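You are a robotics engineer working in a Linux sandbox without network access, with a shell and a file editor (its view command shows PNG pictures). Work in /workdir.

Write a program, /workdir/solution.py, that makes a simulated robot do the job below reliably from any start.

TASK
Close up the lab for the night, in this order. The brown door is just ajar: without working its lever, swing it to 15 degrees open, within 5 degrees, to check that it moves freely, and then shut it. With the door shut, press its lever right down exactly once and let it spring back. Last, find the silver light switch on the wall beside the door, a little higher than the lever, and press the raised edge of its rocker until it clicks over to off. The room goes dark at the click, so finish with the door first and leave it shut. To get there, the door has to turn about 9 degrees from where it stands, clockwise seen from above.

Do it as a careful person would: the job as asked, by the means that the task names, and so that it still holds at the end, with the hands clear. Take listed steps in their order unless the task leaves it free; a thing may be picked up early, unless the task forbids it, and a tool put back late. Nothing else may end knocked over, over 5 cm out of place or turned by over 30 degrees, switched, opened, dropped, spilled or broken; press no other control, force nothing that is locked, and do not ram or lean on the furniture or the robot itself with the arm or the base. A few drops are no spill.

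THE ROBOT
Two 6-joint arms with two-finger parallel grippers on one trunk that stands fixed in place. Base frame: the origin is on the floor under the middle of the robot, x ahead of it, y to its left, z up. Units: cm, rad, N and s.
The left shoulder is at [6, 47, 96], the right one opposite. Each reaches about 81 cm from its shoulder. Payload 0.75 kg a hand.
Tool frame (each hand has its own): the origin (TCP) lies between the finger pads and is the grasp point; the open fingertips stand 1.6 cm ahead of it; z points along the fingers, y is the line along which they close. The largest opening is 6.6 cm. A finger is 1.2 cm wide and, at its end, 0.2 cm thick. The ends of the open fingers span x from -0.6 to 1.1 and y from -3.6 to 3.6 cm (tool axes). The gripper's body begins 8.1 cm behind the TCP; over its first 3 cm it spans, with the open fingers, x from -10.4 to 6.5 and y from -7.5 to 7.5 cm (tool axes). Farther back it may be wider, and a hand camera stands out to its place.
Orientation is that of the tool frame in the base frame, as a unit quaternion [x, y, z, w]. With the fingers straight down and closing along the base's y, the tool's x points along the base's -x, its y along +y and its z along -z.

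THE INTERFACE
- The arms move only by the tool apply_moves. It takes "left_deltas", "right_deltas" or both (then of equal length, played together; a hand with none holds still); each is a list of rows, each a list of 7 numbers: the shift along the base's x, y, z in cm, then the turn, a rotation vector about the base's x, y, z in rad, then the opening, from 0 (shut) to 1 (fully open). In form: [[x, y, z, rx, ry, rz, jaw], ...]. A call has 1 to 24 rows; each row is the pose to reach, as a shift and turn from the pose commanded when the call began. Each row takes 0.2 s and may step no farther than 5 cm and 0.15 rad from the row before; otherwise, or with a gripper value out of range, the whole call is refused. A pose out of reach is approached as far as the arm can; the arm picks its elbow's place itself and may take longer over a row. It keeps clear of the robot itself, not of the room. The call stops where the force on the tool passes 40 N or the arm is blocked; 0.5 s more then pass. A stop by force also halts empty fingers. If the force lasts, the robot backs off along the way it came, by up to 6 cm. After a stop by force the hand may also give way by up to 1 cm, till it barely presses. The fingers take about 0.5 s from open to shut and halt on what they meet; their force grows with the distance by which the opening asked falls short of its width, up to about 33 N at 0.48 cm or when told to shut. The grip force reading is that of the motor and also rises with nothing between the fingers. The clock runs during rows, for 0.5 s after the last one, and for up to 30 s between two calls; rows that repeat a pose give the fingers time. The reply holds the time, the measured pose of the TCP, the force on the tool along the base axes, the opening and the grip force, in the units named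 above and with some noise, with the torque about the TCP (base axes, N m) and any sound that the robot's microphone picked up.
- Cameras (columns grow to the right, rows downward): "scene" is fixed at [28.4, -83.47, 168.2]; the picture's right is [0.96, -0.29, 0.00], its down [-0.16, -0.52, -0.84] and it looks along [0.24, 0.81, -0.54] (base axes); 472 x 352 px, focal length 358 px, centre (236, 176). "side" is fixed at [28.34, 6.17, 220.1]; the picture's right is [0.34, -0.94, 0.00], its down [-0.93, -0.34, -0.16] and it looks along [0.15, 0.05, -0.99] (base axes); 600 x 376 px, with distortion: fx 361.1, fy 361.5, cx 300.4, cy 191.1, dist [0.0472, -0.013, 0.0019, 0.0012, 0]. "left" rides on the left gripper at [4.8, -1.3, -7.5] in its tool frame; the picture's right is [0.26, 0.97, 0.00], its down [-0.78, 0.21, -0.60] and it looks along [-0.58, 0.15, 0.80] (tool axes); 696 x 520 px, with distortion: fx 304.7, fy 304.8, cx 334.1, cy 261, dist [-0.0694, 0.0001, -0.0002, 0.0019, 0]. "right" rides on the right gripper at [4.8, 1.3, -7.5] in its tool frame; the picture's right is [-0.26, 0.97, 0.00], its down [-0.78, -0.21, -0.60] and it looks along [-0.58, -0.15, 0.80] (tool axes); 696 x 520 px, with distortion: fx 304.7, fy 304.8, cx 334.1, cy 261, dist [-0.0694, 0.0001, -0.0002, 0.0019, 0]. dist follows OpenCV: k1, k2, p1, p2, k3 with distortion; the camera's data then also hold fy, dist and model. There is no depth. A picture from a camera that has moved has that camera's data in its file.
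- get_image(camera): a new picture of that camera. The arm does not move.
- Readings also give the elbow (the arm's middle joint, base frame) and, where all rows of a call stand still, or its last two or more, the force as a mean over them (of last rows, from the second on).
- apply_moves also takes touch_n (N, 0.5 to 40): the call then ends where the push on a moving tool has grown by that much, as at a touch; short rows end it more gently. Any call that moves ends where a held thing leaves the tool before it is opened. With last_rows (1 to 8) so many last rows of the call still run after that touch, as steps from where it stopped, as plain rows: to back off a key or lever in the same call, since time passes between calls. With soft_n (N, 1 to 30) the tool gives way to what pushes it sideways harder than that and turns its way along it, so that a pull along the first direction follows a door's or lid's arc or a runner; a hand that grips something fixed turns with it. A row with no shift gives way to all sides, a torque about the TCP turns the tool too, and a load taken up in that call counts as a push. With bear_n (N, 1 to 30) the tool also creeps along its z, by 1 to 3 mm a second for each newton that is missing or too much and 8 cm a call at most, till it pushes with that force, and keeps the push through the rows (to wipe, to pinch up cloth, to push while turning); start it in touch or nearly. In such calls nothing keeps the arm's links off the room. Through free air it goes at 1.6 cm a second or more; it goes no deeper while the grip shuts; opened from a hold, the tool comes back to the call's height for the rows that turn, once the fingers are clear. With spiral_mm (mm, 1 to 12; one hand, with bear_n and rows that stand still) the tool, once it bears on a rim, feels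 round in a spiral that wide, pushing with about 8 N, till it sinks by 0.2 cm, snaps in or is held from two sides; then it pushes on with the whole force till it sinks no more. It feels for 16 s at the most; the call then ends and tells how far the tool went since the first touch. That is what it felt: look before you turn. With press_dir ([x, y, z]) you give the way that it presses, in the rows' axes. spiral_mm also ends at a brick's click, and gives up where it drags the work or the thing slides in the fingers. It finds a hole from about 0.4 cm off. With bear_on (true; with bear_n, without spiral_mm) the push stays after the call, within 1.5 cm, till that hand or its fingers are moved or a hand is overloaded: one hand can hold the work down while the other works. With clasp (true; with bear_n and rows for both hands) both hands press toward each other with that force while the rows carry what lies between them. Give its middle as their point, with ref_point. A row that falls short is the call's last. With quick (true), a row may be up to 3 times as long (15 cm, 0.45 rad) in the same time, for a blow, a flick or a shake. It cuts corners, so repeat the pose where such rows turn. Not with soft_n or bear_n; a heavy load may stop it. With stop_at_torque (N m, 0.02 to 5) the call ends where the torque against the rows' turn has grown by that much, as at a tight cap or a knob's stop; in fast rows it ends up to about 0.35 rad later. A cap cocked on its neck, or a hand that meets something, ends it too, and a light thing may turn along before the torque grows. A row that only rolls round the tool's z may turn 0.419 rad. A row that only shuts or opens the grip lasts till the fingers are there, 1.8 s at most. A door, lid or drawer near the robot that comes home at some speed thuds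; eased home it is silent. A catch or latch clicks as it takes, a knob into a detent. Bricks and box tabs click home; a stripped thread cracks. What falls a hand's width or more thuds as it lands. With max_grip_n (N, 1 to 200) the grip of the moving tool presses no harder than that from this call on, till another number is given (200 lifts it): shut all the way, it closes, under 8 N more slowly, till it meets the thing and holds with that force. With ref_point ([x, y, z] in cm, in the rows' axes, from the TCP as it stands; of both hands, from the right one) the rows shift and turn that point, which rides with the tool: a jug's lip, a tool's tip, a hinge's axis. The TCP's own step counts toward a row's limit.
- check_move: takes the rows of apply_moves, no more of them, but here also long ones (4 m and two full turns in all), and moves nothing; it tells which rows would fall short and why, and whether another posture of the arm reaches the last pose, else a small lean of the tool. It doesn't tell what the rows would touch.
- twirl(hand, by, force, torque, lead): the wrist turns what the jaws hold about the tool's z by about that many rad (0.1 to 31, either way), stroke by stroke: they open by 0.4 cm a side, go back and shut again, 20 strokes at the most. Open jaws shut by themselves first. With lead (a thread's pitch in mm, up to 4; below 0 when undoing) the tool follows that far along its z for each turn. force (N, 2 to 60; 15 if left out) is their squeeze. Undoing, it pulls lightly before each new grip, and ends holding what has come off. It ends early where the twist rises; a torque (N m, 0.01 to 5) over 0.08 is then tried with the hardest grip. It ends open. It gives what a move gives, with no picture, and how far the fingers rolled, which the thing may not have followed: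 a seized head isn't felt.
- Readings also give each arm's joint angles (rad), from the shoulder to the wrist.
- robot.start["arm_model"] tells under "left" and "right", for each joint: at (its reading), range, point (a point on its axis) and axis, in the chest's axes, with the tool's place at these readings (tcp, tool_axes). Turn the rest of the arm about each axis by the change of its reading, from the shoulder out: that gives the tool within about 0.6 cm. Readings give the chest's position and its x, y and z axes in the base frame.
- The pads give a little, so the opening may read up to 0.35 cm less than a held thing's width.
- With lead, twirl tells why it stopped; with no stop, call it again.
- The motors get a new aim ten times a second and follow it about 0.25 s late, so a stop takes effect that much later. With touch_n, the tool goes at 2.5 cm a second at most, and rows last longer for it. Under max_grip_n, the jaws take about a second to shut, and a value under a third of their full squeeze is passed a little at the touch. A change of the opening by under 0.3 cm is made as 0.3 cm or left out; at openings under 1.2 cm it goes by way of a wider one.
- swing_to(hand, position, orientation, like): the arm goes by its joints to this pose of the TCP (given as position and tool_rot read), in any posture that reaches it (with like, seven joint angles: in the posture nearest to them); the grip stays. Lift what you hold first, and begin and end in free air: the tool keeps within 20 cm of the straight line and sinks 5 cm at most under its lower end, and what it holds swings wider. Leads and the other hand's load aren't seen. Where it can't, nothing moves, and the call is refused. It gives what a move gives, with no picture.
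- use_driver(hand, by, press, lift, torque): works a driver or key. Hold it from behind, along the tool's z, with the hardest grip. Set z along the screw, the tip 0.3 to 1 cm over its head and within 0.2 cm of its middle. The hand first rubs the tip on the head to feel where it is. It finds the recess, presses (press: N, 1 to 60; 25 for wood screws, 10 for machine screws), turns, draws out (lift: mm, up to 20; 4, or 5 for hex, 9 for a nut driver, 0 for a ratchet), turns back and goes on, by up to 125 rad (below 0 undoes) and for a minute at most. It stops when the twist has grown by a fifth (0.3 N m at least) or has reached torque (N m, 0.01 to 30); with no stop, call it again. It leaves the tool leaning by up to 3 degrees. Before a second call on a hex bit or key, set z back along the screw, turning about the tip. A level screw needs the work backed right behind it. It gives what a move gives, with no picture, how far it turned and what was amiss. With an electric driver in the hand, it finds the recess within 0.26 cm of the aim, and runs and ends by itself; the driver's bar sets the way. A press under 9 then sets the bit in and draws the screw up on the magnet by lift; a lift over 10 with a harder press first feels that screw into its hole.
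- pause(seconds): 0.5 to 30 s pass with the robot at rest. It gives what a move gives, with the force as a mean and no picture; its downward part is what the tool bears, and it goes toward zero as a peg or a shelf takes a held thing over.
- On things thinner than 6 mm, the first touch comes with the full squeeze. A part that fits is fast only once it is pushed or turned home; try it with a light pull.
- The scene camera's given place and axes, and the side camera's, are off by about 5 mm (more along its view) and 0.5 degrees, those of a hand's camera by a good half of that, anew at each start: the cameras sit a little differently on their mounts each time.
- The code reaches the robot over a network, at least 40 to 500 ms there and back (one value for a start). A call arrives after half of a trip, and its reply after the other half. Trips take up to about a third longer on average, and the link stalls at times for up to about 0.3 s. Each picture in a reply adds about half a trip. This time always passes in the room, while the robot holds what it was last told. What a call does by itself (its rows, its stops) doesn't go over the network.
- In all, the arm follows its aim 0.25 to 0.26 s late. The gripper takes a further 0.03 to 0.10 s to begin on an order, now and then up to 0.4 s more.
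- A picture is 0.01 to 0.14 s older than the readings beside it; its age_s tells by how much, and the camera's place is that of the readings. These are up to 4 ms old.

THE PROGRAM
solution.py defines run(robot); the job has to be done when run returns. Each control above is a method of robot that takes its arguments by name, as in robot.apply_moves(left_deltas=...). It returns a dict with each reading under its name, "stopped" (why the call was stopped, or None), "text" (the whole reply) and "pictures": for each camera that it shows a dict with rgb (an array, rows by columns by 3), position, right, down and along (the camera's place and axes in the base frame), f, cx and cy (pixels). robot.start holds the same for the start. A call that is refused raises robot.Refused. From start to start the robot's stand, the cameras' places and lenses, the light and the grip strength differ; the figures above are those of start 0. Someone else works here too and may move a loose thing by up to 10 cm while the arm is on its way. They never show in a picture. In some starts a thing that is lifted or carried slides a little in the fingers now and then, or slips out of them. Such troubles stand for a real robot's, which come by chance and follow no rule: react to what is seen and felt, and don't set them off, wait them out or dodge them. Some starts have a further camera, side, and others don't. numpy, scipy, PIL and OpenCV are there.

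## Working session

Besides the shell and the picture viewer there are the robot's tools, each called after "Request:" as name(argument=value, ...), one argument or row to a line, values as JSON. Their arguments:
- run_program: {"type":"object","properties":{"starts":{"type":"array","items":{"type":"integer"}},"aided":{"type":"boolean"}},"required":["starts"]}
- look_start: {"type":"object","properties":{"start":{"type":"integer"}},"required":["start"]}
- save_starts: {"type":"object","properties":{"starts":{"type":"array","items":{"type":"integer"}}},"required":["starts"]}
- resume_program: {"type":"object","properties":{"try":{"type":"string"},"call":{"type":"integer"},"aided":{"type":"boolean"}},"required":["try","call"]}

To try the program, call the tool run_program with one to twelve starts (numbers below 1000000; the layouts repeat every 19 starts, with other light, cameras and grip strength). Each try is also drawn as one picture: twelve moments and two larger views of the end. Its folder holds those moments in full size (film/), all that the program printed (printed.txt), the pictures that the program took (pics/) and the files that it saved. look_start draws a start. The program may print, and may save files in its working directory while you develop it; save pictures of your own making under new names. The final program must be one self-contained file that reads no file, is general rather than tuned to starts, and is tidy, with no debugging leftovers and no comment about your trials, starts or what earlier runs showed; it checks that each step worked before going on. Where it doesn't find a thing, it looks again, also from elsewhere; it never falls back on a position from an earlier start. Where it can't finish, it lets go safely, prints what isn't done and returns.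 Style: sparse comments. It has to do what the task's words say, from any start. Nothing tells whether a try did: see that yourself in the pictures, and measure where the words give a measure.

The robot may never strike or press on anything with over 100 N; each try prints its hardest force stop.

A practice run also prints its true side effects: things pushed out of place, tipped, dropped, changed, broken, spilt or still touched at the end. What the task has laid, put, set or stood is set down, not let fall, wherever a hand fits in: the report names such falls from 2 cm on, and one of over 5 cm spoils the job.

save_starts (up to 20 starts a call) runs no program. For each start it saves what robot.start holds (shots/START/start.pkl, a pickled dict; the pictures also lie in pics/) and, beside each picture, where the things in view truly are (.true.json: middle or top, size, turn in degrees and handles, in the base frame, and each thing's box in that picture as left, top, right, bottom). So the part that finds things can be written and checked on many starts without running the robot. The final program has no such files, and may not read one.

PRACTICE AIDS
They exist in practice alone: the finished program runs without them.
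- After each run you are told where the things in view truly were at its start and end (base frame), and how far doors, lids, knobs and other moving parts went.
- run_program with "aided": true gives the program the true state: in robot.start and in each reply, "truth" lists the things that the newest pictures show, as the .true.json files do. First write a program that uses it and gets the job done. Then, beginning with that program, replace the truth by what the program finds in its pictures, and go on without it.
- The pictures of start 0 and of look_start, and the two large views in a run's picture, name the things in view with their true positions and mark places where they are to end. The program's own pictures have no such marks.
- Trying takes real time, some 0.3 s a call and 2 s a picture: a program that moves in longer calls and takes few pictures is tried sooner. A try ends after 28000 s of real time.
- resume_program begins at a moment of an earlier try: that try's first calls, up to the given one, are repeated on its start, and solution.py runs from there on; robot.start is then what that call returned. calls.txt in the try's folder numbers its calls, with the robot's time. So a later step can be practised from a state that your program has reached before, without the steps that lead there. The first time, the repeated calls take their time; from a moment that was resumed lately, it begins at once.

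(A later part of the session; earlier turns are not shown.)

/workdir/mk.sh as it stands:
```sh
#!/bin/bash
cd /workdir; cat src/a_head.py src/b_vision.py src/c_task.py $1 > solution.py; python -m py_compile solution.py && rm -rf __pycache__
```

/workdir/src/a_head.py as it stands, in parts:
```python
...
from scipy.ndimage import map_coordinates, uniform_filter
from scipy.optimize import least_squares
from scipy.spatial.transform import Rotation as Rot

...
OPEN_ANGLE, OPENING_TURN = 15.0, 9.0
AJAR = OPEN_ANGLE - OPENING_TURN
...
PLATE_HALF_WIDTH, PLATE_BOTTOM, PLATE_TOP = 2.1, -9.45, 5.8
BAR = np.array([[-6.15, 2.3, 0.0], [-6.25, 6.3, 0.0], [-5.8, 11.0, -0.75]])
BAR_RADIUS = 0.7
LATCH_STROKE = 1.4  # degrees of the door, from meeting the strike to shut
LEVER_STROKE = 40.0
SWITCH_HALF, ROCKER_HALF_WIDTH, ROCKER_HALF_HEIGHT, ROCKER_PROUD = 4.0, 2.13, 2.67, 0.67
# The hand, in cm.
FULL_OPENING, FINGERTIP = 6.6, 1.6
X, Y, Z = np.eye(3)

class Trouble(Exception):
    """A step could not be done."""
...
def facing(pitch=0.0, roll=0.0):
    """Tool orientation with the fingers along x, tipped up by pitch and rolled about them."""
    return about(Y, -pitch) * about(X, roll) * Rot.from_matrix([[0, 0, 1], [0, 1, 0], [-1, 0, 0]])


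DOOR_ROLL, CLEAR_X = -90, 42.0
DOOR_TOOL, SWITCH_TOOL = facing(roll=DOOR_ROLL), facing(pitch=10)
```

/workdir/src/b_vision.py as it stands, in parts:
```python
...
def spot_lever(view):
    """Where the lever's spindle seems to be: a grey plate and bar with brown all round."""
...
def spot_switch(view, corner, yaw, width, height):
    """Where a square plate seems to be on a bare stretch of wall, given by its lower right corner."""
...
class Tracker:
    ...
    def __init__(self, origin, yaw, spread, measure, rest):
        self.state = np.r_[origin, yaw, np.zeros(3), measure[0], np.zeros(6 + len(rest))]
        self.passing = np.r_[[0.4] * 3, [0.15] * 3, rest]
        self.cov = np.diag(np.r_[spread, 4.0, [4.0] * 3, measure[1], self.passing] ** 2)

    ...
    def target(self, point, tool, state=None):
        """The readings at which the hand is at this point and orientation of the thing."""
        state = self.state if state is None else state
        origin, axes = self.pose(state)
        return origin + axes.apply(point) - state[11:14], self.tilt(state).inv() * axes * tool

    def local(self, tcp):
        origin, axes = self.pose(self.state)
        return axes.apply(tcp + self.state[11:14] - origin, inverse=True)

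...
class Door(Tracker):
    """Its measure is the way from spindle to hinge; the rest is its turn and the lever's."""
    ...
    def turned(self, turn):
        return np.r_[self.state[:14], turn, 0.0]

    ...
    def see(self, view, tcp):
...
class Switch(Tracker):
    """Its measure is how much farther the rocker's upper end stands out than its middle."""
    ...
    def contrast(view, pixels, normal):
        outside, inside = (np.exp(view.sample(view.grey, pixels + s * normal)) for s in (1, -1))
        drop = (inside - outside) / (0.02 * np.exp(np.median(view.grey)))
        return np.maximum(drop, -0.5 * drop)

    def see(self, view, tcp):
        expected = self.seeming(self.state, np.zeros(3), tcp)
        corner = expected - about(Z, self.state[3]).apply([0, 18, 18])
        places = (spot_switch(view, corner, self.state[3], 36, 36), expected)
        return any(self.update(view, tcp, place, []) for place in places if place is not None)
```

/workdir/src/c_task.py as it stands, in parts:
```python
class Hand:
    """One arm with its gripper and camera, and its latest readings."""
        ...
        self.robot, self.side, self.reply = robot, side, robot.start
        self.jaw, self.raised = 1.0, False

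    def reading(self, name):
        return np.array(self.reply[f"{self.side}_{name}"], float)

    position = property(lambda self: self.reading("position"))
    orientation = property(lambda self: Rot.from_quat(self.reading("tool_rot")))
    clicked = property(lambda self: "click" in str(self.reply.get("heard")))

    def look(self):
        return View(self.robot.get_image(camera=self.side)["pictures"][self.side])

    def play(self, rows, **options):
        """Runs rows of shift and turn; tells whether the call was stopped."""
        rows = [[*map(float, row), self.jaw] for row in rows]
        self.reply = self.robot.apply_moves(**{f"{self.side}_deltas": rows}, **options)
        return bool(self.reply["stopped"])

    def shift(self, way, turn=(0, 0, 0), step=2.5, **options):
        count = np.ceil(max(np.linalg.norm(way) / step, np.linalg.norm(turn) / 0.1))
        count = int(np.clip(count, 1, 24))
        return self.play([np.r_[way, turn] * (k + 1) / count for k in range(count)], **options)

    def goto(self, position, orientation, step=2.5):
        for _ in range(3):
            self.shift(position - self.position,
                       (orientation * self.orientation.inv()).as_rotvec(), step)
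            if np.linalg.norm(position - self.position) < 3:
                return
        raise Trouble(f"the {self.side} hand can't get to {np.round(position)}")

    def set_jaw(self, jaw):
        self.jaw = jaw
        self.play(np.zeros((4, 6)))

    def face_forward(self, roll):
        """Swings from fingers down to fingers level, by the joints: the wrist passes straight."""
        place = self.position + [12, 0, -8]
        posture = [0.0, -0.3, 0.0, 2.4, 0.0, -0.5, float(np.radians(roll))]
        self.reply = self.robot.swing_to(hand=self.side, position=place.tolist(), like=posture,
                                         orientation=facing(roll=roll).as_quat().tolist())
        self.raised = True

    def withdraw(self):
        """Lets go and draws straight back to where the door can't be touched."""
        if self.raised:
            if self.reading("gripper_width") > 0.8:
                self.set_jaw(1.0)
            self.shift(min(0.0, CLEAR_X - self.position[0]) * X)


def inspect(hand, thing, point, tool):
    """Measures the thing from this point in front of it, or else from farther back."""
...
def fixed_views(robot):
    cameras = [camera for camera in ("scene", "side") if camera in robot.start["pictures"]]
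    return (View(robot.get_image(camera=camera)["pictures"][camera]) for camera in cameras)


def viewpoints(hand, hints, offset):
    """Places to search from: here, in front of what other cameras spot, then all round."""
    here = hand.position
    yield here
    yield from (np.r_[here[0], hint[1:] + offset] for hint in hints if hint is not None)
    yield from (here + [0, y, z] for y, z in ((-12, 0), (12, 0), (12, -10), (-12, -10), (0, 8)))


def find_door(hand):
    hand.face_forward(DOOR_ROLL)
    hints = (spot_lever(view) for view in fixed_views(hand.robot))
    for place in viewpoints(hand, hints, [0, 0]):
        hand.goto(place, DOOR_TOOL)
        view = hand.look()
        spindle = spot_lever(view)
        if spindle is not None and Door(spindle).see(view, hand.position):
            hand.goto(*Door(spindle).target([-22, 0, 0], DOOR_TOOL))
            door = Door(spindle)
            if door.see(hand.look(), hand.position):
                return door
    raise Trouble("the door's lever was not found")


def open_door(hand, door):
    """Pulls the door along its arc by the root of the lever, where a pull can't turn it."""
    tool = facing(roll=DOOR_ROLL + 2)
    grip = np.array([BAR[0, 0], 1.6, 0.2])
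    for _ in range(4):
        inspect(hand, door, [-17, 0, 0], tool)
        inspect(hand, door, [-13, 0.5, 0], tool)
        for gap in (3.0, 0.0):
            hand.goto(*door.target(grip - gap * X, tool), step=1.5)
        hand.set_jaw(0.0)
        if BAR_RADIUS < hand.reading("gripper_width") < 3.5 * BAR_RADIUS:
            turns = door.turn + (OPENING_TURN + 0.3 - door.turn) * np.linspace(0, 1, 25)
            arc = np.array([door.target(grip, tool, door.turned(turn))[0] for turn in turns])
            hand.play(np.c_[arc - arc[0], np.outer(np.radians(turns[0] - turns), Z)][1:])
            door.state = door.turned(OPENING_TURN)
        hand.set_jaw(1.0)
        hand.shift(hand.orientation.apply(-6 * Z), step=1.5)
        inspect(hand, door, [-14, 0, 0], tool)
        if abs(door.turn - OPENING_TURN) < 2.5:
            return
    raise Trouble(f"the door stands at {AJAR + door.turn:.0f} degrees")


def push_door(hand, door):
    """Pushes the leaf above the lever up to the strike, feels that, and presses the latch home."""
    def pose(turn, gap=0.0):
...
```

View /workdir/runs/013_start15/film.png

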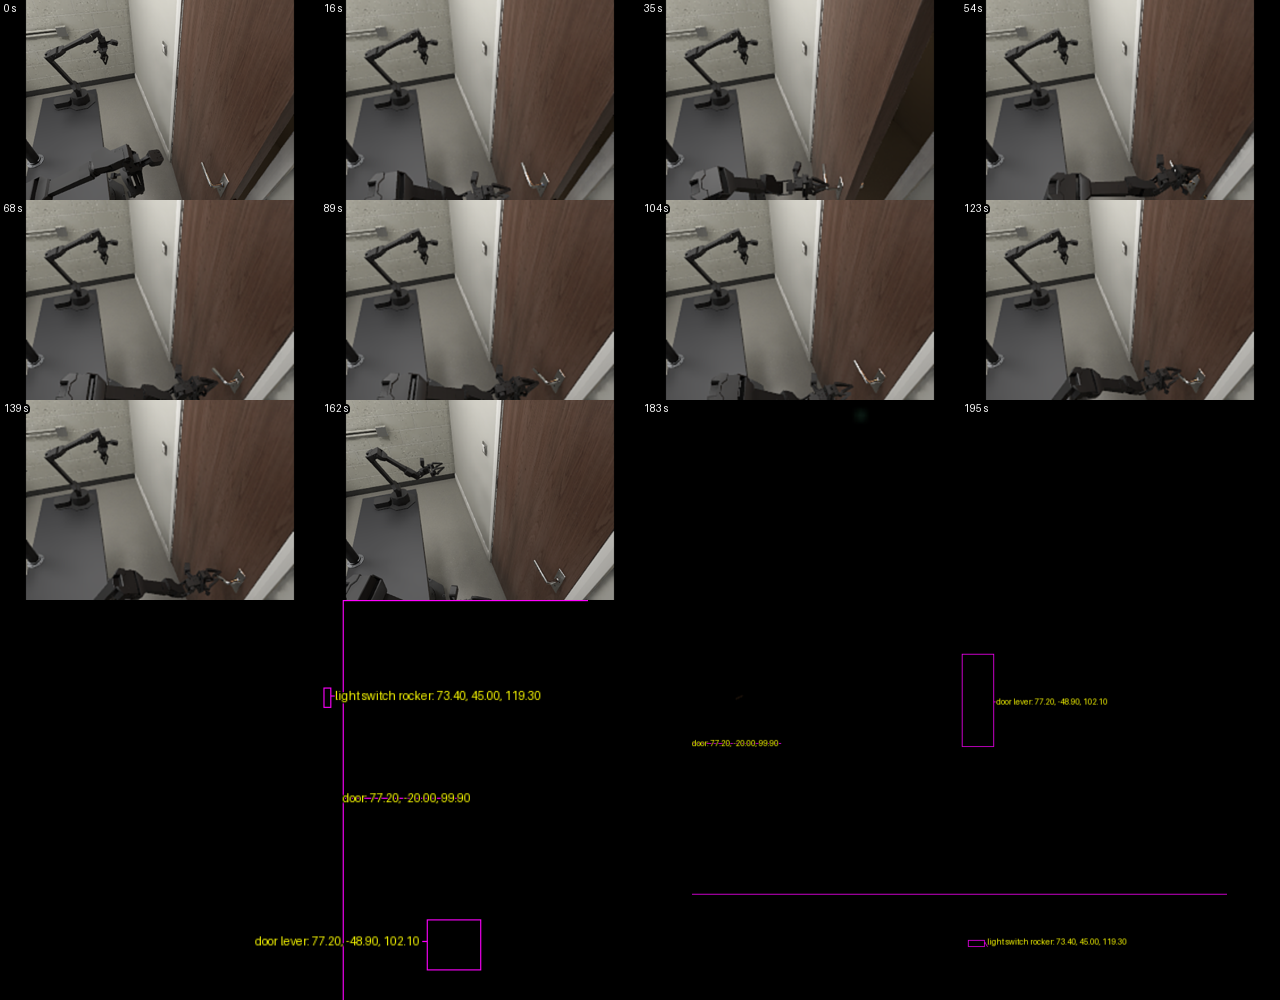

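```bash
cd /workdir && python - <<'E'
s=open('src/c_task.py').read()
a=s.index('def find_door')
s=s[:a]+'''def find_door(hand):
    hand.face_forward(DOOR_ROLL)
    for place in viewpoints(hand, map(spot_lever, fixed_views(hand.robot)), [0, 0]):
        hand.goto(place, DOOR_TOOL)
        view = hand.look()
        spindle = spot_lever(view)
        if spindle is not None:
            door = Door(spindle)
            if door.see(view, hand.position):
                return door
    raise Trouble("the door's lever was not found")


def open_door(hand, door):
    """Pulls the door along its arc by the root of the lever, where a pull can't turn it."""
    tool = facing(roll=DOOR_ROLL + 2)
    grip = np.array([BAR[0, 0], 1.6, 0.2])
    inspect(hand, door, [-20, 0, 0], tool)
    for _ in range(4):
        inspect(hand, door, [-16, 0, 0], tool)
        inspect(hand, door, [-12.5, 0.5, 0], tool)
        for gap in (3, 0):
            hand.goto(*door.target(grip - gap * X, tool), step=1.5)
        hand.set_jaw(0.0)
        if BAR_RADIUS < hand.reading("gripper_width") < 3.5 * BAR_RADIUS:
            turns = np.linspace(door.turn, OPENING_TURN + 0.5, 25)
            arc = np.array([door.target(grip, tool, door.turned(turn))[0] for turn in turns])
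            hand.play(np.c_[arc - arc[0], np.outer(np.radians(turns[0] - turns), Z)][1:])
            door.state = door.turned(OPENING_TURN)
        hand.set_jaw(1.0)
        hand.shift(hand.orientation.apply(-6 * Z), step=1.5)
        inspect(hand, door, [-15, 0, 0], tool)
        if abs(door.turn - OPENING_TURN) < 2.5:
            return
    raise Trouble(f"the door stands at {AJAR + door.turn:.0f} degrees")


def push_door(hand, door):
    """Pushes the leaf above the lever up to the strike, feels that, and presses the latch home."""
    def pose(turn, gap=0.0):
        return door.target([-FINGERTIP - gap, 0, PLATE_TOP + 4], DOOR_TOOL, door.turned(turn))

    def way_to(place):
        return (place - hand.position) @ ahead

    ahead = door.pose(door.turned(-AJAR))[1].apply(X)
    resisting = min(door.turn, LATCH_STROKE - AJAR)
    hand.jaw = 0.05
    for gap in (12, 6, 2.5):
        hand.goto(*pose(door.turn, gap))
    hand.goto(*pose(resisting, 0.7), step=0.75)
    hand.shift(2 * ahead, step=0.08, touch_n=7)
    home = hand.position + np.radians(resisting + AJAR) * door.radius * ahead
    brisk = min(way_to(home), way_to(pose(-AJAR)[0]) + 0.5)
    if brisk > 0.9:  # the latch's bevel gives only to a brisk push, which must end short of home
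        hand.shift(brisk * ahead)
    hand.shift((max(0.0, way_to(home)) + 0.55) * ahead, step=0.1)
    door.state = door.turned(-AJAR)
    hand.shift(-12 * ahead)
    hand.jaw = 1.0


def shut_door(hand, door):
    """Pushes till the door is home and the lever is level, which it is only with the latch out."""
    pushes = 0
    while door.turn > LATCH_STROKE / 2 - AJAR or abs(door.lever) > 5:
        if pushes == 6:
            raise Trouble("the latch does not take")
        push_door(hand, door)
        inspect(hand, door, [-15, 0, 0], DOOR_TOOL)
        pushes += 1


def press_lever(hand, door):
    """Bears on the bar with the upper finger till the lever meets its stop, then lets it up."""
    def angle():
        _, y, z = door.local(hand.position) + UPPER_PAD
        return np.degrees(np.arctan2(-z, y) + np.arcsin(min(1, BAR_RADIUS / np.hypot(y, z))))

    around = np.array([BAR[1, 0] + 0.3, 7.4, 0.0])
    for gap in (10, 6, 3, 0):
        hand.goto(*door.target(around - gap * X, DOOR_TOOL), step=1.5)
    ahead = door.pose(door.state)[1].apply(X)
    down = 0.04 * ahead - Z  # leaning in keeps the unlatched door home
    hand.shift(3 * down, step=0.6)
    depth, stalls, unloaded = 3.0, 0, hand.reading("ft_force")[2]
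    while stalls < 2 and angle() < LEVER_STROKE + 15 and depth < 15:
        before = hand.position[2]
        stopped = hand.shift(0.9 * down, step=0.45)
        depth += 0.9
        stalled = before - hand.position[2] < 0.35 and angle() > LEVER_STROKE - 10
        stalls = stalls + 1 if stalled else 0
        if stopped or hand.reading("ft_force")[2] - unloaded > 20:
            depth = min(depth, -door.local(hand.position)[2]) if stopped else depth
            break
    reached = angle()
    hand.shift((depth + 1) * Z, step=0.8)
    for _ in range(3):
        below = -door.local(hand.position)[2]
        if abs(below) > 1.2:
            hand.shift(below * Z, step=0.8)
    hand.shift(-7 * ahead, step=1.5)
    inspect(hand, door, [-15, 0, 0], DOOR_TOOL)
    shut_door(hand, door)
    if not LEVER_STROKE - 10 < reached < LEVER_STROKE + 15:
        raise Trouble("the lever's stop was not felt")


def find_switch(hand, door):
    """Searches the wall beyond the hinge, which lies in the plane of the shut door."""
    spindle, axes = door.pose(door.state)
    yaw = door.state[3] - door.turn

    def spot(view):
        return spot_switch(view, spindle + axes.apply([-1.5, door.radius, -5]), yaw, 70, 50)

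    hand.face_forward(0)
    for place in viewpoints(hand, map(spot, fixed_views(hand.robot)), [0, -10]):
        hand.goto(place, SWITCH_TOOL)
        view = hand.look()
        middle = spot(view)
        if middle is not None:
            switch = Switch(middle, yaw)
            if switch.see(view, hand.position):
                return switch
    raise Trouble("the light switch was not found")


def switch_off(hand, switch):
    """Presses the rocker's raised end with the shut fingertips till the room is dark."""
    raised_end = None
    for attempt in range(4):
        for point in ([-21, 0, -6], [-14, 0, -2.5], [-9.5, 0, -0.5]):
            inspect(hand, switch, point, SWITCH_TOOL)
        if abs(switch.lean) > 0.1:
            if raised_end == -np.sign(switch.lean):
                return
            raised_end = np.sign(switch.lean)
            lit = np.median(hand.look().grey)
            tip = [-ROCKER_PROUD, 0, 0.3 + 1.7 * raised_end] - SWITCH_TOOL.apply(FINGERTIP * Z)
            ahead = switch.pose(switch.state)[1].apply(X)
            hand.set_jaw(0.03)
            for gap in (5, 3, 1.1):
                hand.goto(*switch.target(tip - gap * X, SWITCH_TOOL), step=1.0)
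            hand.shift((2 + 0.2 * attempt) * ahead, step=0.08, touch_n=8 + 4 * attempt)
            hand.shift(-7 * ahead)
            hand.set_jaw(1.0)
            if np.median(hand.look().grey) < lit - 1:
                return
        switch = Switch(switch.state[:3], switch.state[3])
    raise Trouble("the rocker does not click over")


def run(robot):
    right, left = Hand(robot, "right"), Hand(robot, "left")
    to_do = ["swing the door open", "shut the door", "press the lever", "switch the light off"]
    try:
        door = find_door(right)
        for step in (open_door, shut_door, press_lever):
            step(right, door)
            to_do.pop(0)
        right.withdraw()
        switch_off(left, find_switch(left, door))
        left.withdraw()
        print("Done.")
    except (Trouble, robot.Refused) as trouble:
        print(f"Stopped, as {trouble}. Not done: {', '.join(to_do)}.")
        right.withdraw()
        left.withdraw()
'''
s=s.replace('''    clicked = property(lambda self: "click" in str(self.reply.get("heard")))
''','')
s=s.replace('''            if self.reading("gripper_width") > 0.8:
''','''            if self.jaw == 0:
''')
open('src/c_task.py','w').write(s)
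s=open('src/a_head.py').read()
s=s.replace("FULL_OPENING, FINGERTIP = 6.6, 1.6\n","FINGERTIP = 1.6\nUPPER_PAD = np.array([0, -1.7, 2.9])  # its edge toward the spindle, from the TCP, jaws open\n")
s=s.replace("from scipy.optimize import least_squares\n","")
open('src/a_head.py','w').write(s)
s=open('src/b_vision.py').read()
s=s.replace("[0.4] * 3, [0.15] * 3","[0.5] * 3, [0.2] * 3")
s=s.replace("(0.02 * np.exp(np.median(view.grey)))","(0.02 * max(50, np.exp(np.median(view.grey))))")
open('src/b_vision.py','w').write(s)
E
./mk.sh src/z_debug.py
```

```text
(no output)
```

Request:
run_program(
  starts=[0,1,3,5,9,13],
  aided=true,
)

```text
start 0: the program ran to its end; ended at 134 s after 86 calls; force stops 3, the hardest at 40 N; side effects: none; picture: runs/014_start0/film.png
truly, at the start (base frame, cm): door middle [73.1, -15.0, 99.9], turned to 6.0 degrees (shut 0.0, open 100.0); door lever middle [70.1, -43.7, 102.1], turned to -0.0 degrees (shut 0.0, open 40.0); light switch rocker middle [73.4, 50.0, 119.3], turned to 7.0 degrees (shut -7.0, open 7.0)
truly, at the end (base frame, cm): door middle [77.2, -15.0, 99.9], turned to -0.0 degrees (shut 0.0, open 100.0); door lever middle [77.2, -43.9, 102.1], turned to -0.0 degrees (shut 0.0, open 40.0); light switch rocker middle [73.4, 50.0, 119.3], turned to -7.0 degrees (shut -7.0, open 7.0)
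truly, parts that move: door turns from 0 (shut) to 100 (open) degrees: 6 at the start, -0 to 14.7 on the way, -0 at the end; door lever turns from 0 (shut) to 40 (open) degrees: -0 at the start, -0 to 40 on the way, -0 at the end; light switch rocker turns from -7 (shut) to 7 (open) degrees: 7 at the start, -7 to 7 on the way, -7 at the end
Done.

start 1: the program ran to its end; ended at 141 s after 92 calls; force stops 3, the hardest at 40 N; side effects: none; picture: runs/014_start1/film.png
truly, at the start (base frame, cm): door middle [73.1, -25.0, 99.9], turned to 6.0 degrees (shut 0.0, open 100.0); door lever middle [70.1, -53.7, 102.1], turned to -0.0 degrees (shut 0.0, open 40.0); light switch rocker middle [73.4, 40.0, 119.3], turned to 7.0 degrees (shut -7.0, open 7.0)
truly, at the end (base frame, cm): door middle [77.2, -25.0, 99.9], turned to 0.0 degrees (shut 0.0, open 100.0); door lever middle [77.2, -53.9, 102.1], turned to -0.0 degrees (shut 0.0, open 40.0); light switch rocker middle [73.4, 40.0, 119.3], turned to -6.9 degrees (shut -7.0, open 7.0)
truly, parts that move: door turns from 0 (shut) to 100 (open) degrees: 6 at the start, -0 to 15 on the way, 0 at the end; door lever turns from 0 (shut) to 40 (open) degrees: -0 at the start, -0 to 40 on the way, -0 at the end; light switch rocker turns from -7 (shut) to 7 (open) degrees: 7 at the start, -7 to 7 on the way, -6.9 at the end
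Done.

start 3: the program ran to its end; ended at 148 s after 90 calls; force stops 3, the hardest at 40 N; side effects: none; picture: runs/014_start3/film.png
truly, at the start (base frame, cm): door middle [73.1, -15.0, 99.9], turned to 6.0 degrees (shut 0.0, open 100.0); door lever middle [70.1, -43.7, 102.1], turned to -0.0 degrees (shut 0.0, open 40.0); light switch rocker middle [73.4, 50.0, 119.3], turned to 7.0 degrees (shut -7.0, open 7.0)
truly, at the end (base frame, cm): door middle [77.2, -15.0, 99.9], turned to -0.0 degrees (shut 0.0, open 100.0); door lever middle [77.2, -43.9, 102.1], turned to -0.0 degrees (shut 0.0, open 40.0); light switch rocker middle [73.4, 50.0, 119.3], turned to -7.0 degrees (shut -7.0, open 7.0)
truly, parts that move: door turns from 0 (shut) to 100 (open) degrees: 6 at the start, -0 to 14.5 on the way, -0 at the end; door lever turns from 0 (shut) to 40 (open) degrees: -0 at the start, -0 to 40 on the way, -0 at the end; light switch rocker turns from -7 (shut) to 7 (open) degrees: 7 at the start, -7 to 7 on the way, -7 at the end
Done.

start 5: the program ran to its end; ended at 138 s after 79 calls; force stops 1, the hardest at 40 N; side effects: none; picture: runs/014_start5/film.png
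truly, at the start (base frame, cm): door middle [73.1, -20.0, 99.9], turned to 6.0 degrees (shut 0.0, open 100.0); door lever middle [70.1, -48.7, 102.1], turned to -0.0 degrees (shut 0.0, open 40.0); light switch rocker middle [73.4, 45.0, 119.3], turned to 7.0 degrees (shut -7.0, open 7.0)
truly, at the end (base frame, cm): door middle [77.2, -20.0, 99.9], turned to 0.0 degrees (shut 0.0, open 100.0); door lever middle [77.2, -48.9, 102.1], turned to -0.0 degrees (shut 0.0, open 40.0); light switch rocker middle [73.4, 45.0, 119.3], turned to -7.0 degrees (shut -7.0, open 7.0)
truly, parts that move: door turns from 0 (shut) to 100 (open) degrees: 6 at the start, -0 to 14.9 on the way, 0 at the end; door lever turns from 0 (shut) to 40 (open) degrees: -0 at the start, -0 to 40 on the way, -0 at the end; light switch rocker turns from -7 (shut) to 7 (open) degrees: 7 at the start, -7 to 7 on the way, -7 at the end
Done.

start 9: the program ran to its end; ended at 147 s after 80 calls; force stops 1, the hardest at 40 N; side effects: none; picture: runs/014_start9/film.png
truly, at the start (base frame, cm): door middle [73.1, -25.0, 99.9], turned to 6.0 degrees (shut 0.0, open 100.0); door lever middle [70.1, -53.7, 102.1], turned to -0.0 degrees (shut 0.0, open 40.0); light switch rocker middle [73.4, 40.0, 119.3], turned to 7.0 degrees (shut -7.0, open 7.0)
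truly, at the end (base frame, cm): door middle [77.2, -25.0, 99.9], turned to 0.0 degrees (shut 0.0, open 100.0); door lever middle [77.2, -53.9, 102.1], turned to -0.0 degrees (shut 0.0, open 40.0); light switch rocker middle [73.4, 40.0, 119.3], turned to -7.0 degrees (shut -7.0, open 7.0)
truly, parts that move: door turns from 0 (shut) to 100 (open) degrees: 6 at the start, 0 to 14.8 on the way, 0 at the end; door lever turns from 0 (shut) to 40 (open) degrees: -0 at the start, -0 to 40 on the way, -0 at the end; light switch rocker turns from -7 (shut) to 7 (open) degrees: 7 at the start, -7 to 7 on the way, -7 at the end
Done.

start 13: the program ran to its end; ended at 128 s after 84 calls; force stops 1, the hardest at 40 N; side effects: none; picture: runs/014_start13/film.png
truly, at the start (base frame, cm): door middle [73.1, -20.0, 99.9], turned to 6.0 degrees (shut 0.0, open 100.0); door lever middle [70.1, -48.7, 102.1], turned to -0.0 degrees (shut 0.0, open 40.0); light switch rocker middle [73.4, 45.0, 119.3], turned to 7.0 degrees (shut -7.0, open 7.0)
truly, at the end (base frame, cm): door middle [77.2, -20.0, 99.9], turned to 0.0 degrees (shut 0.0, open 100.0); door lever middle [77.2, -48.9, 102.1], turned to -0.0 degrees (shut 0.0, open 40.0); light switch rocker middle [73.4, 45.0, 119.3], turned to -7.0 degrees (shut -7.0, open 7.0)
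truly, parts that move: door turns from 0 (shut) to 100 (open) degrees: 6 at the start, -0 to 15 on the way, 0 at the end; door lever turns from 0 (shut) to 40 (open) degrees: -0 at the start, -0 to 40 on the way, -0 at the end; light switch rocker turns from -7 (shut) to 7 (open) degrees: 7 at the start, -7 to 7 on the way, -7 at the end
Done.
```

```bash
cd /workdir && cat > scratch/tr.py <<'E'
import sys,re,glob
pat=sys.argv[2]
for f in sorted(glob.glob(f'runs/{sys.argv[1]}*/trace.txt')):
    print('==',f.split('/')[1])
    for l in open(f):
        if re.search(pat,l):
            l=re.sub(r' +',' ',l.rstrip());l=re.sub(r'STOP stopped in row (\d+) \(\w+ hand\): the forc?e? ?',r'STOP\1 ',l);l=re.sub(r' q6 \S+','',l)
            l=re.sub(r' o \[.*? sh ',' sh ',l)
            print(l)
E
grep -n "hand.goto(\*pose(resisting" solution.py; python scratch/tr.py 014 'push_door:4(2[89]|3[0-5])|shut_door'
```

```text
426:    hand.goto(*pose(resisting, 0.7), step=0.75)
== 014_start0
23 push_door:431 t42.2 p [ 72.61 -48.67 110.51] loc [15.28 1.77 8.95] F [16. 0. 3.] w 0.45 STOP1 [1.0, 19.5, 7.0]
24 push_door:432 t44.5 p [ 72.63 -48.65 110.4 ] loc [15.3 1.79 8.84] F [-12. 1. -1.] w 0.4 STOP9 [1.0, 18.1, 7.0]
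25 push_door:434 t46.1 p [ 61.03 -48.55 110.04] loc [-14.51 0.24 8.48] F [18. -0. -2.] w 0.42 thud [2.2, -0.0, 7.0]
26 shut_door:445 t47.6 p [ 59.93 -48.73 103.49] loc [-15.61 0.06 1.93] F [3. 1. 7.] w 6.6 [2.2, -0.0, 7.0]
33 push_door:431 t57.1 p [ 72.75 -48.65 110.46] loc [-0.21 0.05 8.73] F [19. -1. 1.] w 0.28 STOP1 click [0.6, 26.7, 7.0]
34 push_door:432 t61.0 p [ 73.51 -48.64 111.79] loc [ 0.55 0.09 10.06] F [-28. 2. -6.] w 0.24 [0.2, 26.4, 7.0]
35 push_door:434 t62.6 p [ 62.32 -48.55 110.92] loc [-13.28 0.19 9.19] F [17. 1. -1.] w 0.28 [0.2, 26.4, 7.0]
36 shut_door:445 t64.0 p [ 59.97 -48.79 103.98] loc [-15.63 -0.06 2.25] F [2. 1. 6.] w 6.6 [0.2, 26.4, 7.0]
43 push_door:432 t74.6 p [ 73.85 -48.77 112.03] loc [-1.62 -0.03 10.34] F [-23. 0. -3.] w 0.37 [-0.0, -0.0, 7.0]
44 push_door:434 t76.2 p [ 62.71 -48.72 111.07] loc [-12.86 0.03 9.38] F [17. 0. -0.] w 0.36 [-0.0, -0.0, 7.0]
45 shut_door:445 t77.6 p [ 59.86 -48.89 103.96] loc [-15.71 -0.13 2.27] F [ 4. -1. 7.] w 6.59 [-0.0, -0.0, 7.0]
== 014_start1
29 push_door:431 t47.5 p [ 73.12 -56.21 111.12] loc [15.79 1.63 9.28] F [14. -1. 2.] w 0.46 STOP1 [0.9, 22.9, 7.0]
30 push_door:432 t49.7 p [ 73.16 -56.24 111.03] loc [15.84 1.61 9.19] F [-5. 0. 1.] w 0.38 STOP9 [0.9, 21.7, 7.0]
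31 push_door:434 t51.3 p [ 61.69 -56.44 110.66] loc [-14.02 -0.09 8.82] F [15. -3. -0.] w 0.42 thud [2.4, -0.0, 7.0]
32 shut_door:445 t52.7 p [ 60.01 -56.17 103.73] loc [-15.69 0.22 1.89] F [ 3. -0. 6.] w 6.54 [2.4, -0.0, 7.0]
39 push_door:431 t62.7 p [ 73.29 -56.42 110.24] loc [0.48 0.02 8.58] F [19. -2. -1.] w 0.42 STOP1 click [0.4, 26.6, 7.0]
40 push_door:432 t66.3 p [ 73.87 -56.53 111.98] loc [ 1.06 -0.07 10.32] F [-24. 2. -2.] w 0.42 [0.3, 26.5, 7.0]
41 push_door:434 t67.9 p [ 62.7 -56.56 110.95] loc [-13.11 0.07 9.29] F [15. -3. -1.] w 0.42 [0.3, 26.5, 7.0]
42 shut_door:445 t69.4 p [ 60.19 -56.47 103.55] loc [-15.62 0.19 1.89] F [2. 0. 6.] w 6.57 [0.3, 26.5, 7.0]
49 push_door:432 t80.5 p [ 74.32 -56.59 111.85] loc [-1.15 -0.06 10.21] F [-41. 4. -2.] w 0.27 thud [-0.0, -0.0, 7.0]
50 push_door:434 t82.1 p [ 63.21 -56.55 110.89] loc [-12.57 0.13 9.25] F [14. -4. -0.] w 0.27 [-0.0, -0.0, 7.0]
51 shut_door:445 t83.7 p [ 60.05 -56.61 103.61] loc [-15.73 0.12 1.97] F [2. 1. 6.] w 6.57 [-0.0, -0.0, 7.0]
== 014_start13
29 push_door:431 t47.0 p [ 72.99 -52.8 109.82] loc [16.13 2.01 7.96] F [20. -2. -1.] w 0.33 STOP1 click [0.5, 26.6, 7.0]
30 push_door:432 t50.8 p [ 73.76 -52.9 111.69] loc [16.9 2.1 9.83] F [-26. 1. -3.] w 0.33 [0.3, 26.5, 7.0]
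31 push_door:434 t52.4 p [ 62.51 -52.9 110.63] loc [-12.99 0.26 8.77] F [15. 1. -0.] w 0.33 [0.2, 26.4, 7.0]
32 shut_door:445 t53.8 p [ 59.78 -53.18 103.87] loc [-15.72 0.03 2.01] F [2. 0. 6.] w 6.59 [0.2, 26.4, 7.0]
39 push_door:432 t65.6 p [ 74.12 -53.48 112.31] loc [-1.18 0.05 10.41] F [-33. 1. -4.] w 0.33 thud [-0.0, -0.0, 7.0]
40 push_door:434 t67.2 p [ 63.05 -53.63 111.1 ] loc [-12.45 0.02 9.2 ] F [15. -1. -1.] w 0.3 [-0.0, -0.0, 7.0]
41 shut_door:445 t68.5 p [ 59.78 -53.56 103.92] loc [-15.72 0.13 2.02] F [ 2. -1. 7.] w 6.55 [-0.0, -0.0, 7.0]
== 014_start3
23 push_door:431 t45.3 p [ 72.45 -48.53 110.82] loc [15.56 1.79 8.92] F [12. -0. 2.] w 0.4 STOP1 [1.0, 20.0, 7.0]
24 push_door:432 t47.8 p [ 72.5 -48.52 110.79] loc [15.6 1.82 8.89] F [-4. -0. 2.] w 0.34 STOP10 [1.0, 19.3, 7.0]
25 push_door:434 t49.4 p [ 60.86 -48.48 110.45] loc [-13.83 0.22 8.55] F [15. 1. -1.] w 0.34 thud [2.3, -0.0, 7.0]
26 shut_door:445 t50.7 p [ 59.11 -48.7 103.87] loc [-15.58 0.02 1.97] F [ 3. -0. 7.] w 6.61 [2.3, -0.0, 7.0]
33 push_door:431 t62.7 p [ 72.61 -48.4 110.54] loc [0.45 0.19 8.49] F [18. 0. 0.] w 0.36 STOP1 click [0.5, 26.6, 7.0]
34 push_door:432 t66.3 p [ 73.23 -48.41 112.29] loc [ 1.07 0.2 10.24] F [-26. 0. -4.] w 0.36 [0.3, 26.5, 7.0]
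35 push_door:434 t67.8 p [ 62.07 -48.4 111.2 ] loc [-12.73 0.31 9.15] F [15. 1. -1.] w 0.36 [0.3, 26.5, 7.0]
36 shut_door:445 t69.2 p [ 59.14 -48.62 104.1 ] loc [-15.66 0.11 2.05] F [3. 1. 8.] w 6.61 [0.3, 26.5, 7.0]
43 push_door:432 t81.7 p [ 73.66 -48.77 112.38] loc [-0.91 -0.13 10.35] F [-24. -0. -4.] w 0.36 thud [-0.0, -0.0, 7.0]
44 push_door:434 t83.2 p [ 62.41 -48.74 111.25] loc [-12.38 -0. 9.22] F [15. 2. 0.] w 0.34 [-0.0, -0.0, 7.0]
45 shut_door:445 t84.6 p [ 59.25 -48.71 104.23] loc [-15.54 0.05 2.2 ] F [2. 1. 6.] w 6.59 [-0.0, -0.0, 7.0]
== 014_start5
26 push_door:431 t51.0 p [ 73.16 -53.99 109.6 ] loc [16.07 1.88 8.23] F [18. -2. 0.] w 0.39 STOP1 click [0.5, 26.6, 7.0]
27 push_door:432 t54.7 p [ 73.83 -54.04 111.37] loc [16.73 2.01 10. ] F [-24. 1. -3.] w 0.39 [0.3, 26.5, 7.0]
28 push_door:434 t56.4 p [ 62.7 -53.8 110.27] loc [-12.85 0.17 8.9 ] F [16. -1. -1.] w 0.39 [0.3, 26.4, 7.0]
29 shut_door:445 t58.0 p [ 59.76 -53.85 103.38] loc [-15.79 0.09 2.01] F [ 2. -1. 6.] w 6.61 [0.3, 26.4, 7.0]
36 push_door:432 t71.1 p [ 74.22 -54.21 112.08] loc [-1.06 0.09 10.38] F [-39. 1. -5.] w 0.39 thud [-0.0, -0.0, 7.0]
37 push_door:434 t72.8 p [ 62.97 -54.15 110.94] loc [-12.59 0.04 9.24] F [15. -1. -0.] w 0.36 [-0.0, -0.0, 7.0]
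38 shut_door:445 t74.3 p [ 60.05 -53.88 103.62] loc [-15.52 0.28 1.92] F [ 2. -0. 6.] w 6.58 [-0.0, -0.0, 7.0]
== 014_start9
26 push_door:431 t53.4 p [ 72.22 -58.21 110.93] loc [16.34 1.8 8.6 ] F [18. -3. -0.] w 0.3 STOP1 click [0.6, 26.7, 7.0]
27 push_door:432 t57.2 p [ 72.82 -58.31 112.47] loc [16.94 1.85 10.14] F [-27. 4. -3.] w 0.3 [0.4, 26.5, 7.0]
28 push_door:434 t58.9 p [ 61.63 -58.43 111.31] loc [-12.48 -0.19 8.98] F [16. -4. -1.] w 0.3 [0.3, 26.5, 7.0]
29 shut_door:445 t60.5 p [ 58.52 -58. 104.56] loc [-15.58 0.28 2.23] F [ 4. -0. 7.] w 6.55 [0.3, 26.5, 7.0]
36 push_door:432 t74.6 p [ 73.2 -57.86 112.56] loc [-0.85 0.06 10.19] F [-21. 2. -2.] w 0.41 thud [0.0, -0.0, 7.0]
37 push_door:434 t76.3 p [ 61.85 -58.13 111.53] loc [-12.3 -0.01 9.16] F [17. -4. 0.] w 0.41 [0.0, -0.0, 7.0]
38 shut_door:445 t77.9 p [ 58.56 -57.88 104.59] loc [-15.59 0.3 2.22] F [ 3. -1. 6.] w 6.58 [0.0, -0.0, 7.0]
```

```bash
cd /workdir && python scratch/tr.py 014 'push_door:42[67]' | cut -c1-150; python scratch/tr.py 014_start1/ 'find_door|open_door|see'| cut -c1-150 | head -40
```

```text
== 014_start0
21 push_door:426 t39.5 p [ 71.7 -48.68 111.04] loc [14.41 1.52 9.48] F [-19. 3. -1.] w 0.42 [1.5, -0.0, 7.0]
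22 push_door:427 t41.2 p [ 72.03 -48.66 110.91] loc [14.72 1.63 9.35] F [-4. -0. -1.] w 0.42 STOP6 [1.5, -0.0, 7.0]
31 push_door:426 t54.2 p [ 71.7 -48.68 111.53] loc [-1.25 -0.02 9.8 ] F [-19. 2. -2.] w 0.28 [1.5, -0.0, 7.0]
32 push_door:427 t56.1 p [ 72.04 -48.69 111.47] loc [-0.91 -0.02 9.74] F [1. 1. 1.] w 0.28 STOP7 [1.5, 0.0, 7.0]
41 push_door:426 t70.8 p [ 73.25 -48.77 111.41] loc [-2.22 -0.03 9.72] F [-21. -0. -3.] w 0.36 [0.2, 26.4, 7.0]
42 push_door:427 t72.6 p [ 73.67 -48.77 111.49] loc [-1.8 -0.03 9.8 ] F [6. 1. 0.] w 0.36 STOP6 thud [0.1, -0.0, 7.0]
== 014_start1
27 push_door:426 t44.0 p [ 71.84 -56.02 111.38] loc [14.51 1.51 9.54] F [-18. 3. -1.] w 0.42 [1.7, -0.0, 7.0]
28 push_door:427 t46.5 p [ 72.42 -56.22 111.35] loc [15.12 1.46 9.51] F [-0. -1. 2.] w 0.42 STOP9 [1.5, 0.0, 7.0]
37 push_door:426 t59.3 p [ 71.89 -56.4 111.44] loc [-0.92 0. 9.78] F [-18. 2. -2.] w 0.42 [1.7, -0.0, 7.0]
38 push_door:427 t61.7 p [ 72.46 -56.43 111.41] loc [-0.35 -0.01 9.75] F [ 1. -1. 1.] w 0.42 STOP9 [1.5, 0.0, 7.0]
47 push_door:426 t75.5 p [ 73.29 -56.56 111.31] loc [-2.18 -0.02 9.67] F [-19. 1. -1.] w 0.27 [0.3, 26.5, 7.0]
48 push_door:427 t78.1 p [ 74. -56.52 111.36] loc [-1.47 0.01 9.72] F [ 9. -1. 3.] w 0.27 STOP10 [0.2, 26.4, 7.0]
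== 014_start13
27 push_door:426 t43.5 p [ 71.63 -52.8 111.23] loc [14.81 1.67 9.37] F [-18. 2. -3.] w 0.33 [1.8, -0.0, 7.0]
28 push_door:427 t46.0 p [ 72.27 -52.85 111.19] loc [15.44 1.78 9.33] F [ 3. -1. 3.] w 0.33 STOP10 [1.5, 0.0, 7.0]
37 push_door:426 t60.0 p [ 72.9 -53.39 111.66] loc [-2.4 0.15 9.76] F [-18. 2. -2.] w 0.3 [0.2, 26.4, 7.0]
38 push_door:427 t63.4 p [ 73.81 -53.48 111.65] loc [-1.49 0.05 9.75] F [ 0. -1. 2.] w 0.3 STOP14 [0.2, 26.4, 7.0]
== 014_start3
21 push_door:426 t41.2 p [ 71.05 -48.47 111.26] loc [14.19 1.5 9.36] F [-17. 2. -2.] w 0.34 [2.0, -0.0, 7.0]
22 push_door:427 t44.3 p [ 71.83 -48.49 111.29] loc [14.95 1.68 9.39] F [ 2. -1. 2.] w 0.36 STOP13 [1.5, -0.0, 7.0]
31 push_door:426 t58.6 p [ 70.92 -48.4 111.7 ] loc [-1.24 0.14 9.65] F [-18. 2. -2.] w 0.36 [2.2, -0.0, 7.0]
32 push_door:427 t61.8 p [ 71.83 -48.43 111.73] loc [-0.33 0.14 9.68] F [-0. -1. 3.] w 0.34 STOP13 [1.5, 0.0, 7.0]
41 push_door:426 t76.3 p [ 72.35 -48.75 111.72] loc [-2.22 -0.11 9.69] F [-18. -0. -3.] w 0.34 [0.3, 26.5, 7.0]
42 push_door:427 t79.5 p [ 73.34 -48.75 111.81] loc [-1.23 -0.11 9.78] F [9. 0. 2.] w 0.34 STOP13 [0.3, 26.4, 7.0]
== 014_start5
24 push_door:426 t47.4 p [ 71.72 -53.9 110.81] loc [14.66 1.58 9.44] F [-18. 3. -3.] w 0.39 [1.8, -0.0, 7.0]
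25 push_door:427 t49.9 p [ 72.34 -54.04 110.75] loc [15.29 1.61 9.38] F [ 4. -1. 2.] w 0.39 STOP9 [1.5, 0.0, 7.0]
34 push_door:426 t65.6 p [ 73.04 -54.25 111.44] loc [-2.24 0.03 9.74] F [-17. 1. -2.] w 0.36 [0.3, 26.4, 7.0]
35 push_door:427 t68.6 p [ 73.85 -54.2 111.41] loc [-1.43 0.09 9.71] F [ 1. -1. 2.] w 0.36 STOP12 [0.2, 26.4, 7.0]
== 014_start9
24 push_door:426 t48.2 p [ 70.28 -57.92 111.98] loc [14.39 1.6 9.65] F [-17. 4. -2.] w 0.3 [2.2, -0.0, 7.0]
25 push_door:427 t52.3 p [ 71.42 -58.25 111.95] loc [15.57 1.57 9.62] F [-2. -1. 0.] w 0.28 STOP16 [1.5, -0.0, 7.0]
34 push_door:426 t68.8 p [ 71.94 -57.9 112.02] loc [-2.11 0.04 9.65] F [-19. 4. -1.] w 0.41 [0.3, 26.5, 7.0]
35 push_door:427 t72.4 p [ 72.94 -57.84 112.11] loc [-1.11 0.09 9.74] F [ 5. -1. 2.] w 0.44 STOP14 [0.3, 26.4, 7.0]
```

```bash
cd /workdir && sed 's/  */ /g' runs/014_start1/trace.txt | sed -n '1,30p' | cut -c1-190; grep -c "False" runs/014*/trace.txt;  python scratch/tr.py 014 'open_door:(399|40[0-3])' | cut -c1-150
```

```text
1 face_forward:342 t3.6 p [ 42.32 -46.98 107.06] loc F [12. -0. -1.] w 6.61 q6 -0.62 [6.0, -0.0, 7.0]
2 find_door:379 t4.5 p [ 42.12 -46.96 107.47] loc F [4. 1. 5.] w 6.61 q6 -0.665 [6.0, -0.0, 7.0]
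5 find_door:379 t7.2 p [ 42.11 -60.02 110.44] loc F [-6. 9. -1.] w 6.61 q6 -0.84 [6.0, -0.0, 7.0]
 see Door False o [ 68.37 -56.64 100.59] yaw -6.0 tilt [0. 0. 0.] [0. 0. 0.] sh [0. 0. 0.] m 75.00 [0. 0.] []
8 find_door:379 t10.3 p [ 42.42 -59.41 107.74] loc [-25.52 -5.47 7.15] F [-0. -2. 7.] w 6.61 q6 -0.913 [6.0, -0.0, 7.0]
 see Door True o [ 68.33 -56.34 101.48] yaw -5.7 tilt [ 0.68 -1.93 -0.25] [ 0.01 -0.03 -0. ] sh [-0. -0. -0.] m 72.51 [-0. -0.9] [1. 1. 1. 1. 0.6 0.9]
10 open_door:393 t13.3 p [ 48.12 -54.24 100.82] loc [-20.32 0.06 -0.66] F [-10. 1. 4.] w 6.61 q6 -0.899 [6.0, -0.0, 7.0]
 see Door True o [ 68.23 -55.49 101.59] yaw -3.5 tilt [ 0.71 -1.82 0.99] [-0.03 0.17 -0.43] sh [ 0.03 -0.07 -0.08] m 70.73 [-0.24 -0.46] [1. 1. 1. 1. 1. 1.]
12 open_door:395 t15.6 p [ 52.53 -54.51 101.72] loc [-16. 0.03 0.05] F [-10. 1. 2.] w 6.61 q6 -0.869 [6.0, -0.0, 7.0]
 see Door True o [ 68.25 -55.65 101.63] yaw -3.4 tilt [ 0.73 -1.81 0.56] [ 0.02 0.06 -0.16] sh [ 0.03 0.02 -0.05] m 69.25 [-0.19 -0.35] [1. 1. 1. 1. 0.9 0.9]
14 open_door:396 t18.1 p [ 56.06 -54.57 101.52] loc [-12.44 0.42 -0.16] F [-10. 1. 1.] w 6.61 q6 -0.833 [6.0, -0.0, 7.0]
 see Door True o [ 68.28 -55.78 101.66] yaw -3.5 tilt [ 0.74 -1.81 0.21] [0.03 0.08 0. ] sh [ 0.01 0.04 -0.07] m 68.60 [-0.13 -0.15] [1. 1. 1. 1. 0.8 0.9]
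16 open_door:398 t20.6 p [ 59.42 -53.65 101.86] loc [-9.13 1.64 0.13] F [-13. 2. 2.] w 6.61 q6 -0.77 [6.0, -0.0, 7.0]
17 open_door:398 t21.6 p [ 62.39 -53.93 101.94] loc [-6.15 1.54 0.21] F [-13. 2. 2.] w 6.61 q6 -0.717 [6.0, -0.0, 7.0]
18 open_door:399 t23.4 p [ 62.49 -53.96 101.53] loc [-6.05 1.52 -0.2 ] F [-8. 0. 2.] w 1.52 q6 -0.714 [6.0, -0.0, 7.0]
19 open_door:403 t28.8 p [ 51.95 -51.02 101.65] loc [-16.74 3.83 -0.08] F [13. -1. -0.] w 1.48 q6 -0.869 [14.9, -0.0, 7.0]
20 open_door:405 t31.0 p [ 51.94 -51.01 101.65] loc [-6.26 2. -0.08] F [1. 0. 0.] w 6.61 q6 -0.869 [15.0, -0.0, 7.0]
21 open_door:406 t32.6 p [ 46.11 -49.93 101.88] loc [-12.18 1.79 0.15] F [13. -2. -5.] w 6.61 q6 -0.922 [15.0, -0.0, 7.0]
22 open_door:407 t33.6 p [ 42.86 -50.85 101.99] loc [-15.16 0.19 0.26] F [12. 3. -6.] w 6.61 q6 -0.925 [15.0, -0.0, 7.0]
 see Door True o [ 68.33 -55.98 101.7 ] yaw -4.8 tilt [ 0.67 -1.72 -0.67] [-0.22 0.35 -0.64] sh [ 0.02 -0.15 -0.14] m 70.66 [ 8.98 -0.16] [1. 1. 1. 1. 0.8 1. ]
24 push_door:425 t36.4 p [ 44.15 -50.79 111.07] loc [-13.63 0.01 9.23] F [ 2. 4. -9.] w 0.42 q6 -0.504 [15.0, -0.0, 7.0]
25 push_door:425 t37.6 p [ 49.65 -52.22 112.17] loc [-7.95 -0.07 10.33] F [-10. 1. -0.] w 0.42 q6 -0.511 [15.0, -0.0, 7.0]
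26 push_door:425 t38.7 p [ 53.44 -53.13 111.68] loc [-4.05 -0.05 9.84] F [-12. 3. -2.] w 0.42 q6 -0.515 [15.0, -0.0, 7.0]
27 push_door:426 t44.0 p [ 71.84 -56.02 111.38] loc [14.51 1.51 9.54] F [-18. 3. -1.] w 0.42 q6 -0.347 [1.7, -0.0, 7.0]
28 push_door:427 t46.5 p [ 72.42 -56.22 111.35] loc [15.12 1.46 9.51] F [-0. -1. 2.] w 0.42 q6 -0.333 STOP stopped in row 9 (right hand): the force [1.5, 0.0, 7.0]
29 push_door:431 t47.5 p [ 73.12 -56.21 111.12] loc [15.79 1.63 9.28] F [14. -1. 2.] w 0.46 q6 -0.321 STOP stopped in row 1 (right hand): the force [0.9, 22.9, 7.0]
30 push_door:432 t49.7 p [ 73.16 -56.24 111.03] loc [15.84 1.61 9.19] F [-5. 0. 1.] w 0.38 q6 -0.311 STOP stopped in row 9 (right hand): the force [0.9, 21.7, 7.0]
31 push_door:434 t51.3 p [ 61.69 -56.44 110.66] loc [-14.02 -0.09 8.82] F [15. -3. -0.] w 0.42 q6 -0.489 thud [2.4, -0.0, 7.0]
32 shut_door:445 t52.7 p [ 60.01 -56.17 103.73] loc [-15.69 0.22 1.89] F [ 3. -0. 6.] w 6.54 q6 -0.791 [2.4, -0.0, 7.0]
 see Door True o [ 68.33 -56.09 101.69] yaw -5.2 tilt [ 0.73 -1.76 -0.89] [ 0.28 -0.15 0.31] sh [-0.02 0.07 0.03] m 71.34 [-3.59 -0.7 ] [1. 1. 1. 1. 0.9 1. ]
runs/014_start0/trace.txt:0
runs/014_start1/trace.txt:1
runs/014_start13/trace.txt:0
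runs/014_start3/trace.txt:0
runs/014_start5/trace.txt:0
runs/014_start9/trace.txt:0
== 014_start0
12 open_door:399 t19.2 p [ 62.38 -45.92 101.75] loc [-6.07 1.84 0.08] F [-11. 0. 1.] w 1.34 [6.0, 0.4, 7.0]
13 open_door:403 t24.7 p [ 52.03 -43.1 101.64] loc [-16.67 3.49 -0.03] F [14. 2. -0.] w 1.32 [14.7, 0.1, 7.0]
== 014_start1
18 open_door:399 t23.4 p [ 62.49 -53.96 101.53] loc [-6.05 1.52 -0.2 ] F [-8. 0. 2.] w 1.52 [6.0, -0.0, 7.0]
19 open_door:403 t28.8 p [ 51.95 -51.02 101.65] loc [-16.74 3.83 -0.08] F [13. -1. -0.] w 1.48 [14.9, -0.0, 7.0]
== 014_start13
18 open_door:399 t23.7 p [ 62.48 -50.54 101.53] loc [-5.92 1.83 -0.42] F [-7. 2. 0.] w 1.44 [6.0, -0.0, 7.0]
19 open_door:403 t29.1 p [ 51.88 -47.49 101.47] loc [-16.66 4.34 -0.48] F [14. 3. -0.] w 1.41 [15.0, -0.0, 7.0]
== 014_start3
12 open_door:399 t20.7 p [ 61.73 -45.9 101.97] loc [-6.01 1.79 -0.04] F [-11. 0. 4.] w 1.57 [6.0, -0.0, 7.0]
13 open_door:403 t26.1 p [ 51.62 -43.13 101.86] loc [-16.33 3.62 -0.15] F [11. 2. 0.] w 1.57 [14.5, -0.0, 7.0]
== 014_start5
15 open_door:399 t25.9 p [ 62.31 -51.39 101.35] loc [-6. 1.62 -0.25] F [-6. -1. 2.] w 1.54 [6.0, -0.0, 7.0]
16 open_door:403 t31.5 p [ 51.78 -48.34 101.18] loc [-16.78 3.61 -0.42] F [11. -0. -0.] w 1.54 [14.9, -0.0, 7.0]
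== 014_start9
15 open_door:399 t25.9 p [ 61.16 -55.72 102.42] loc [-5.95 1.5 0.06] F [-11. 0. 1.] w 1.61 [6.0, -0.0, 7.0]
16 open_door:403 t31.5 p [ 50.61 -52.95 102.41] loc [-16.73 3.11 0.05] F [12. -5. 0.] w 1.61 [14.8, 0.8, 7.0]
```

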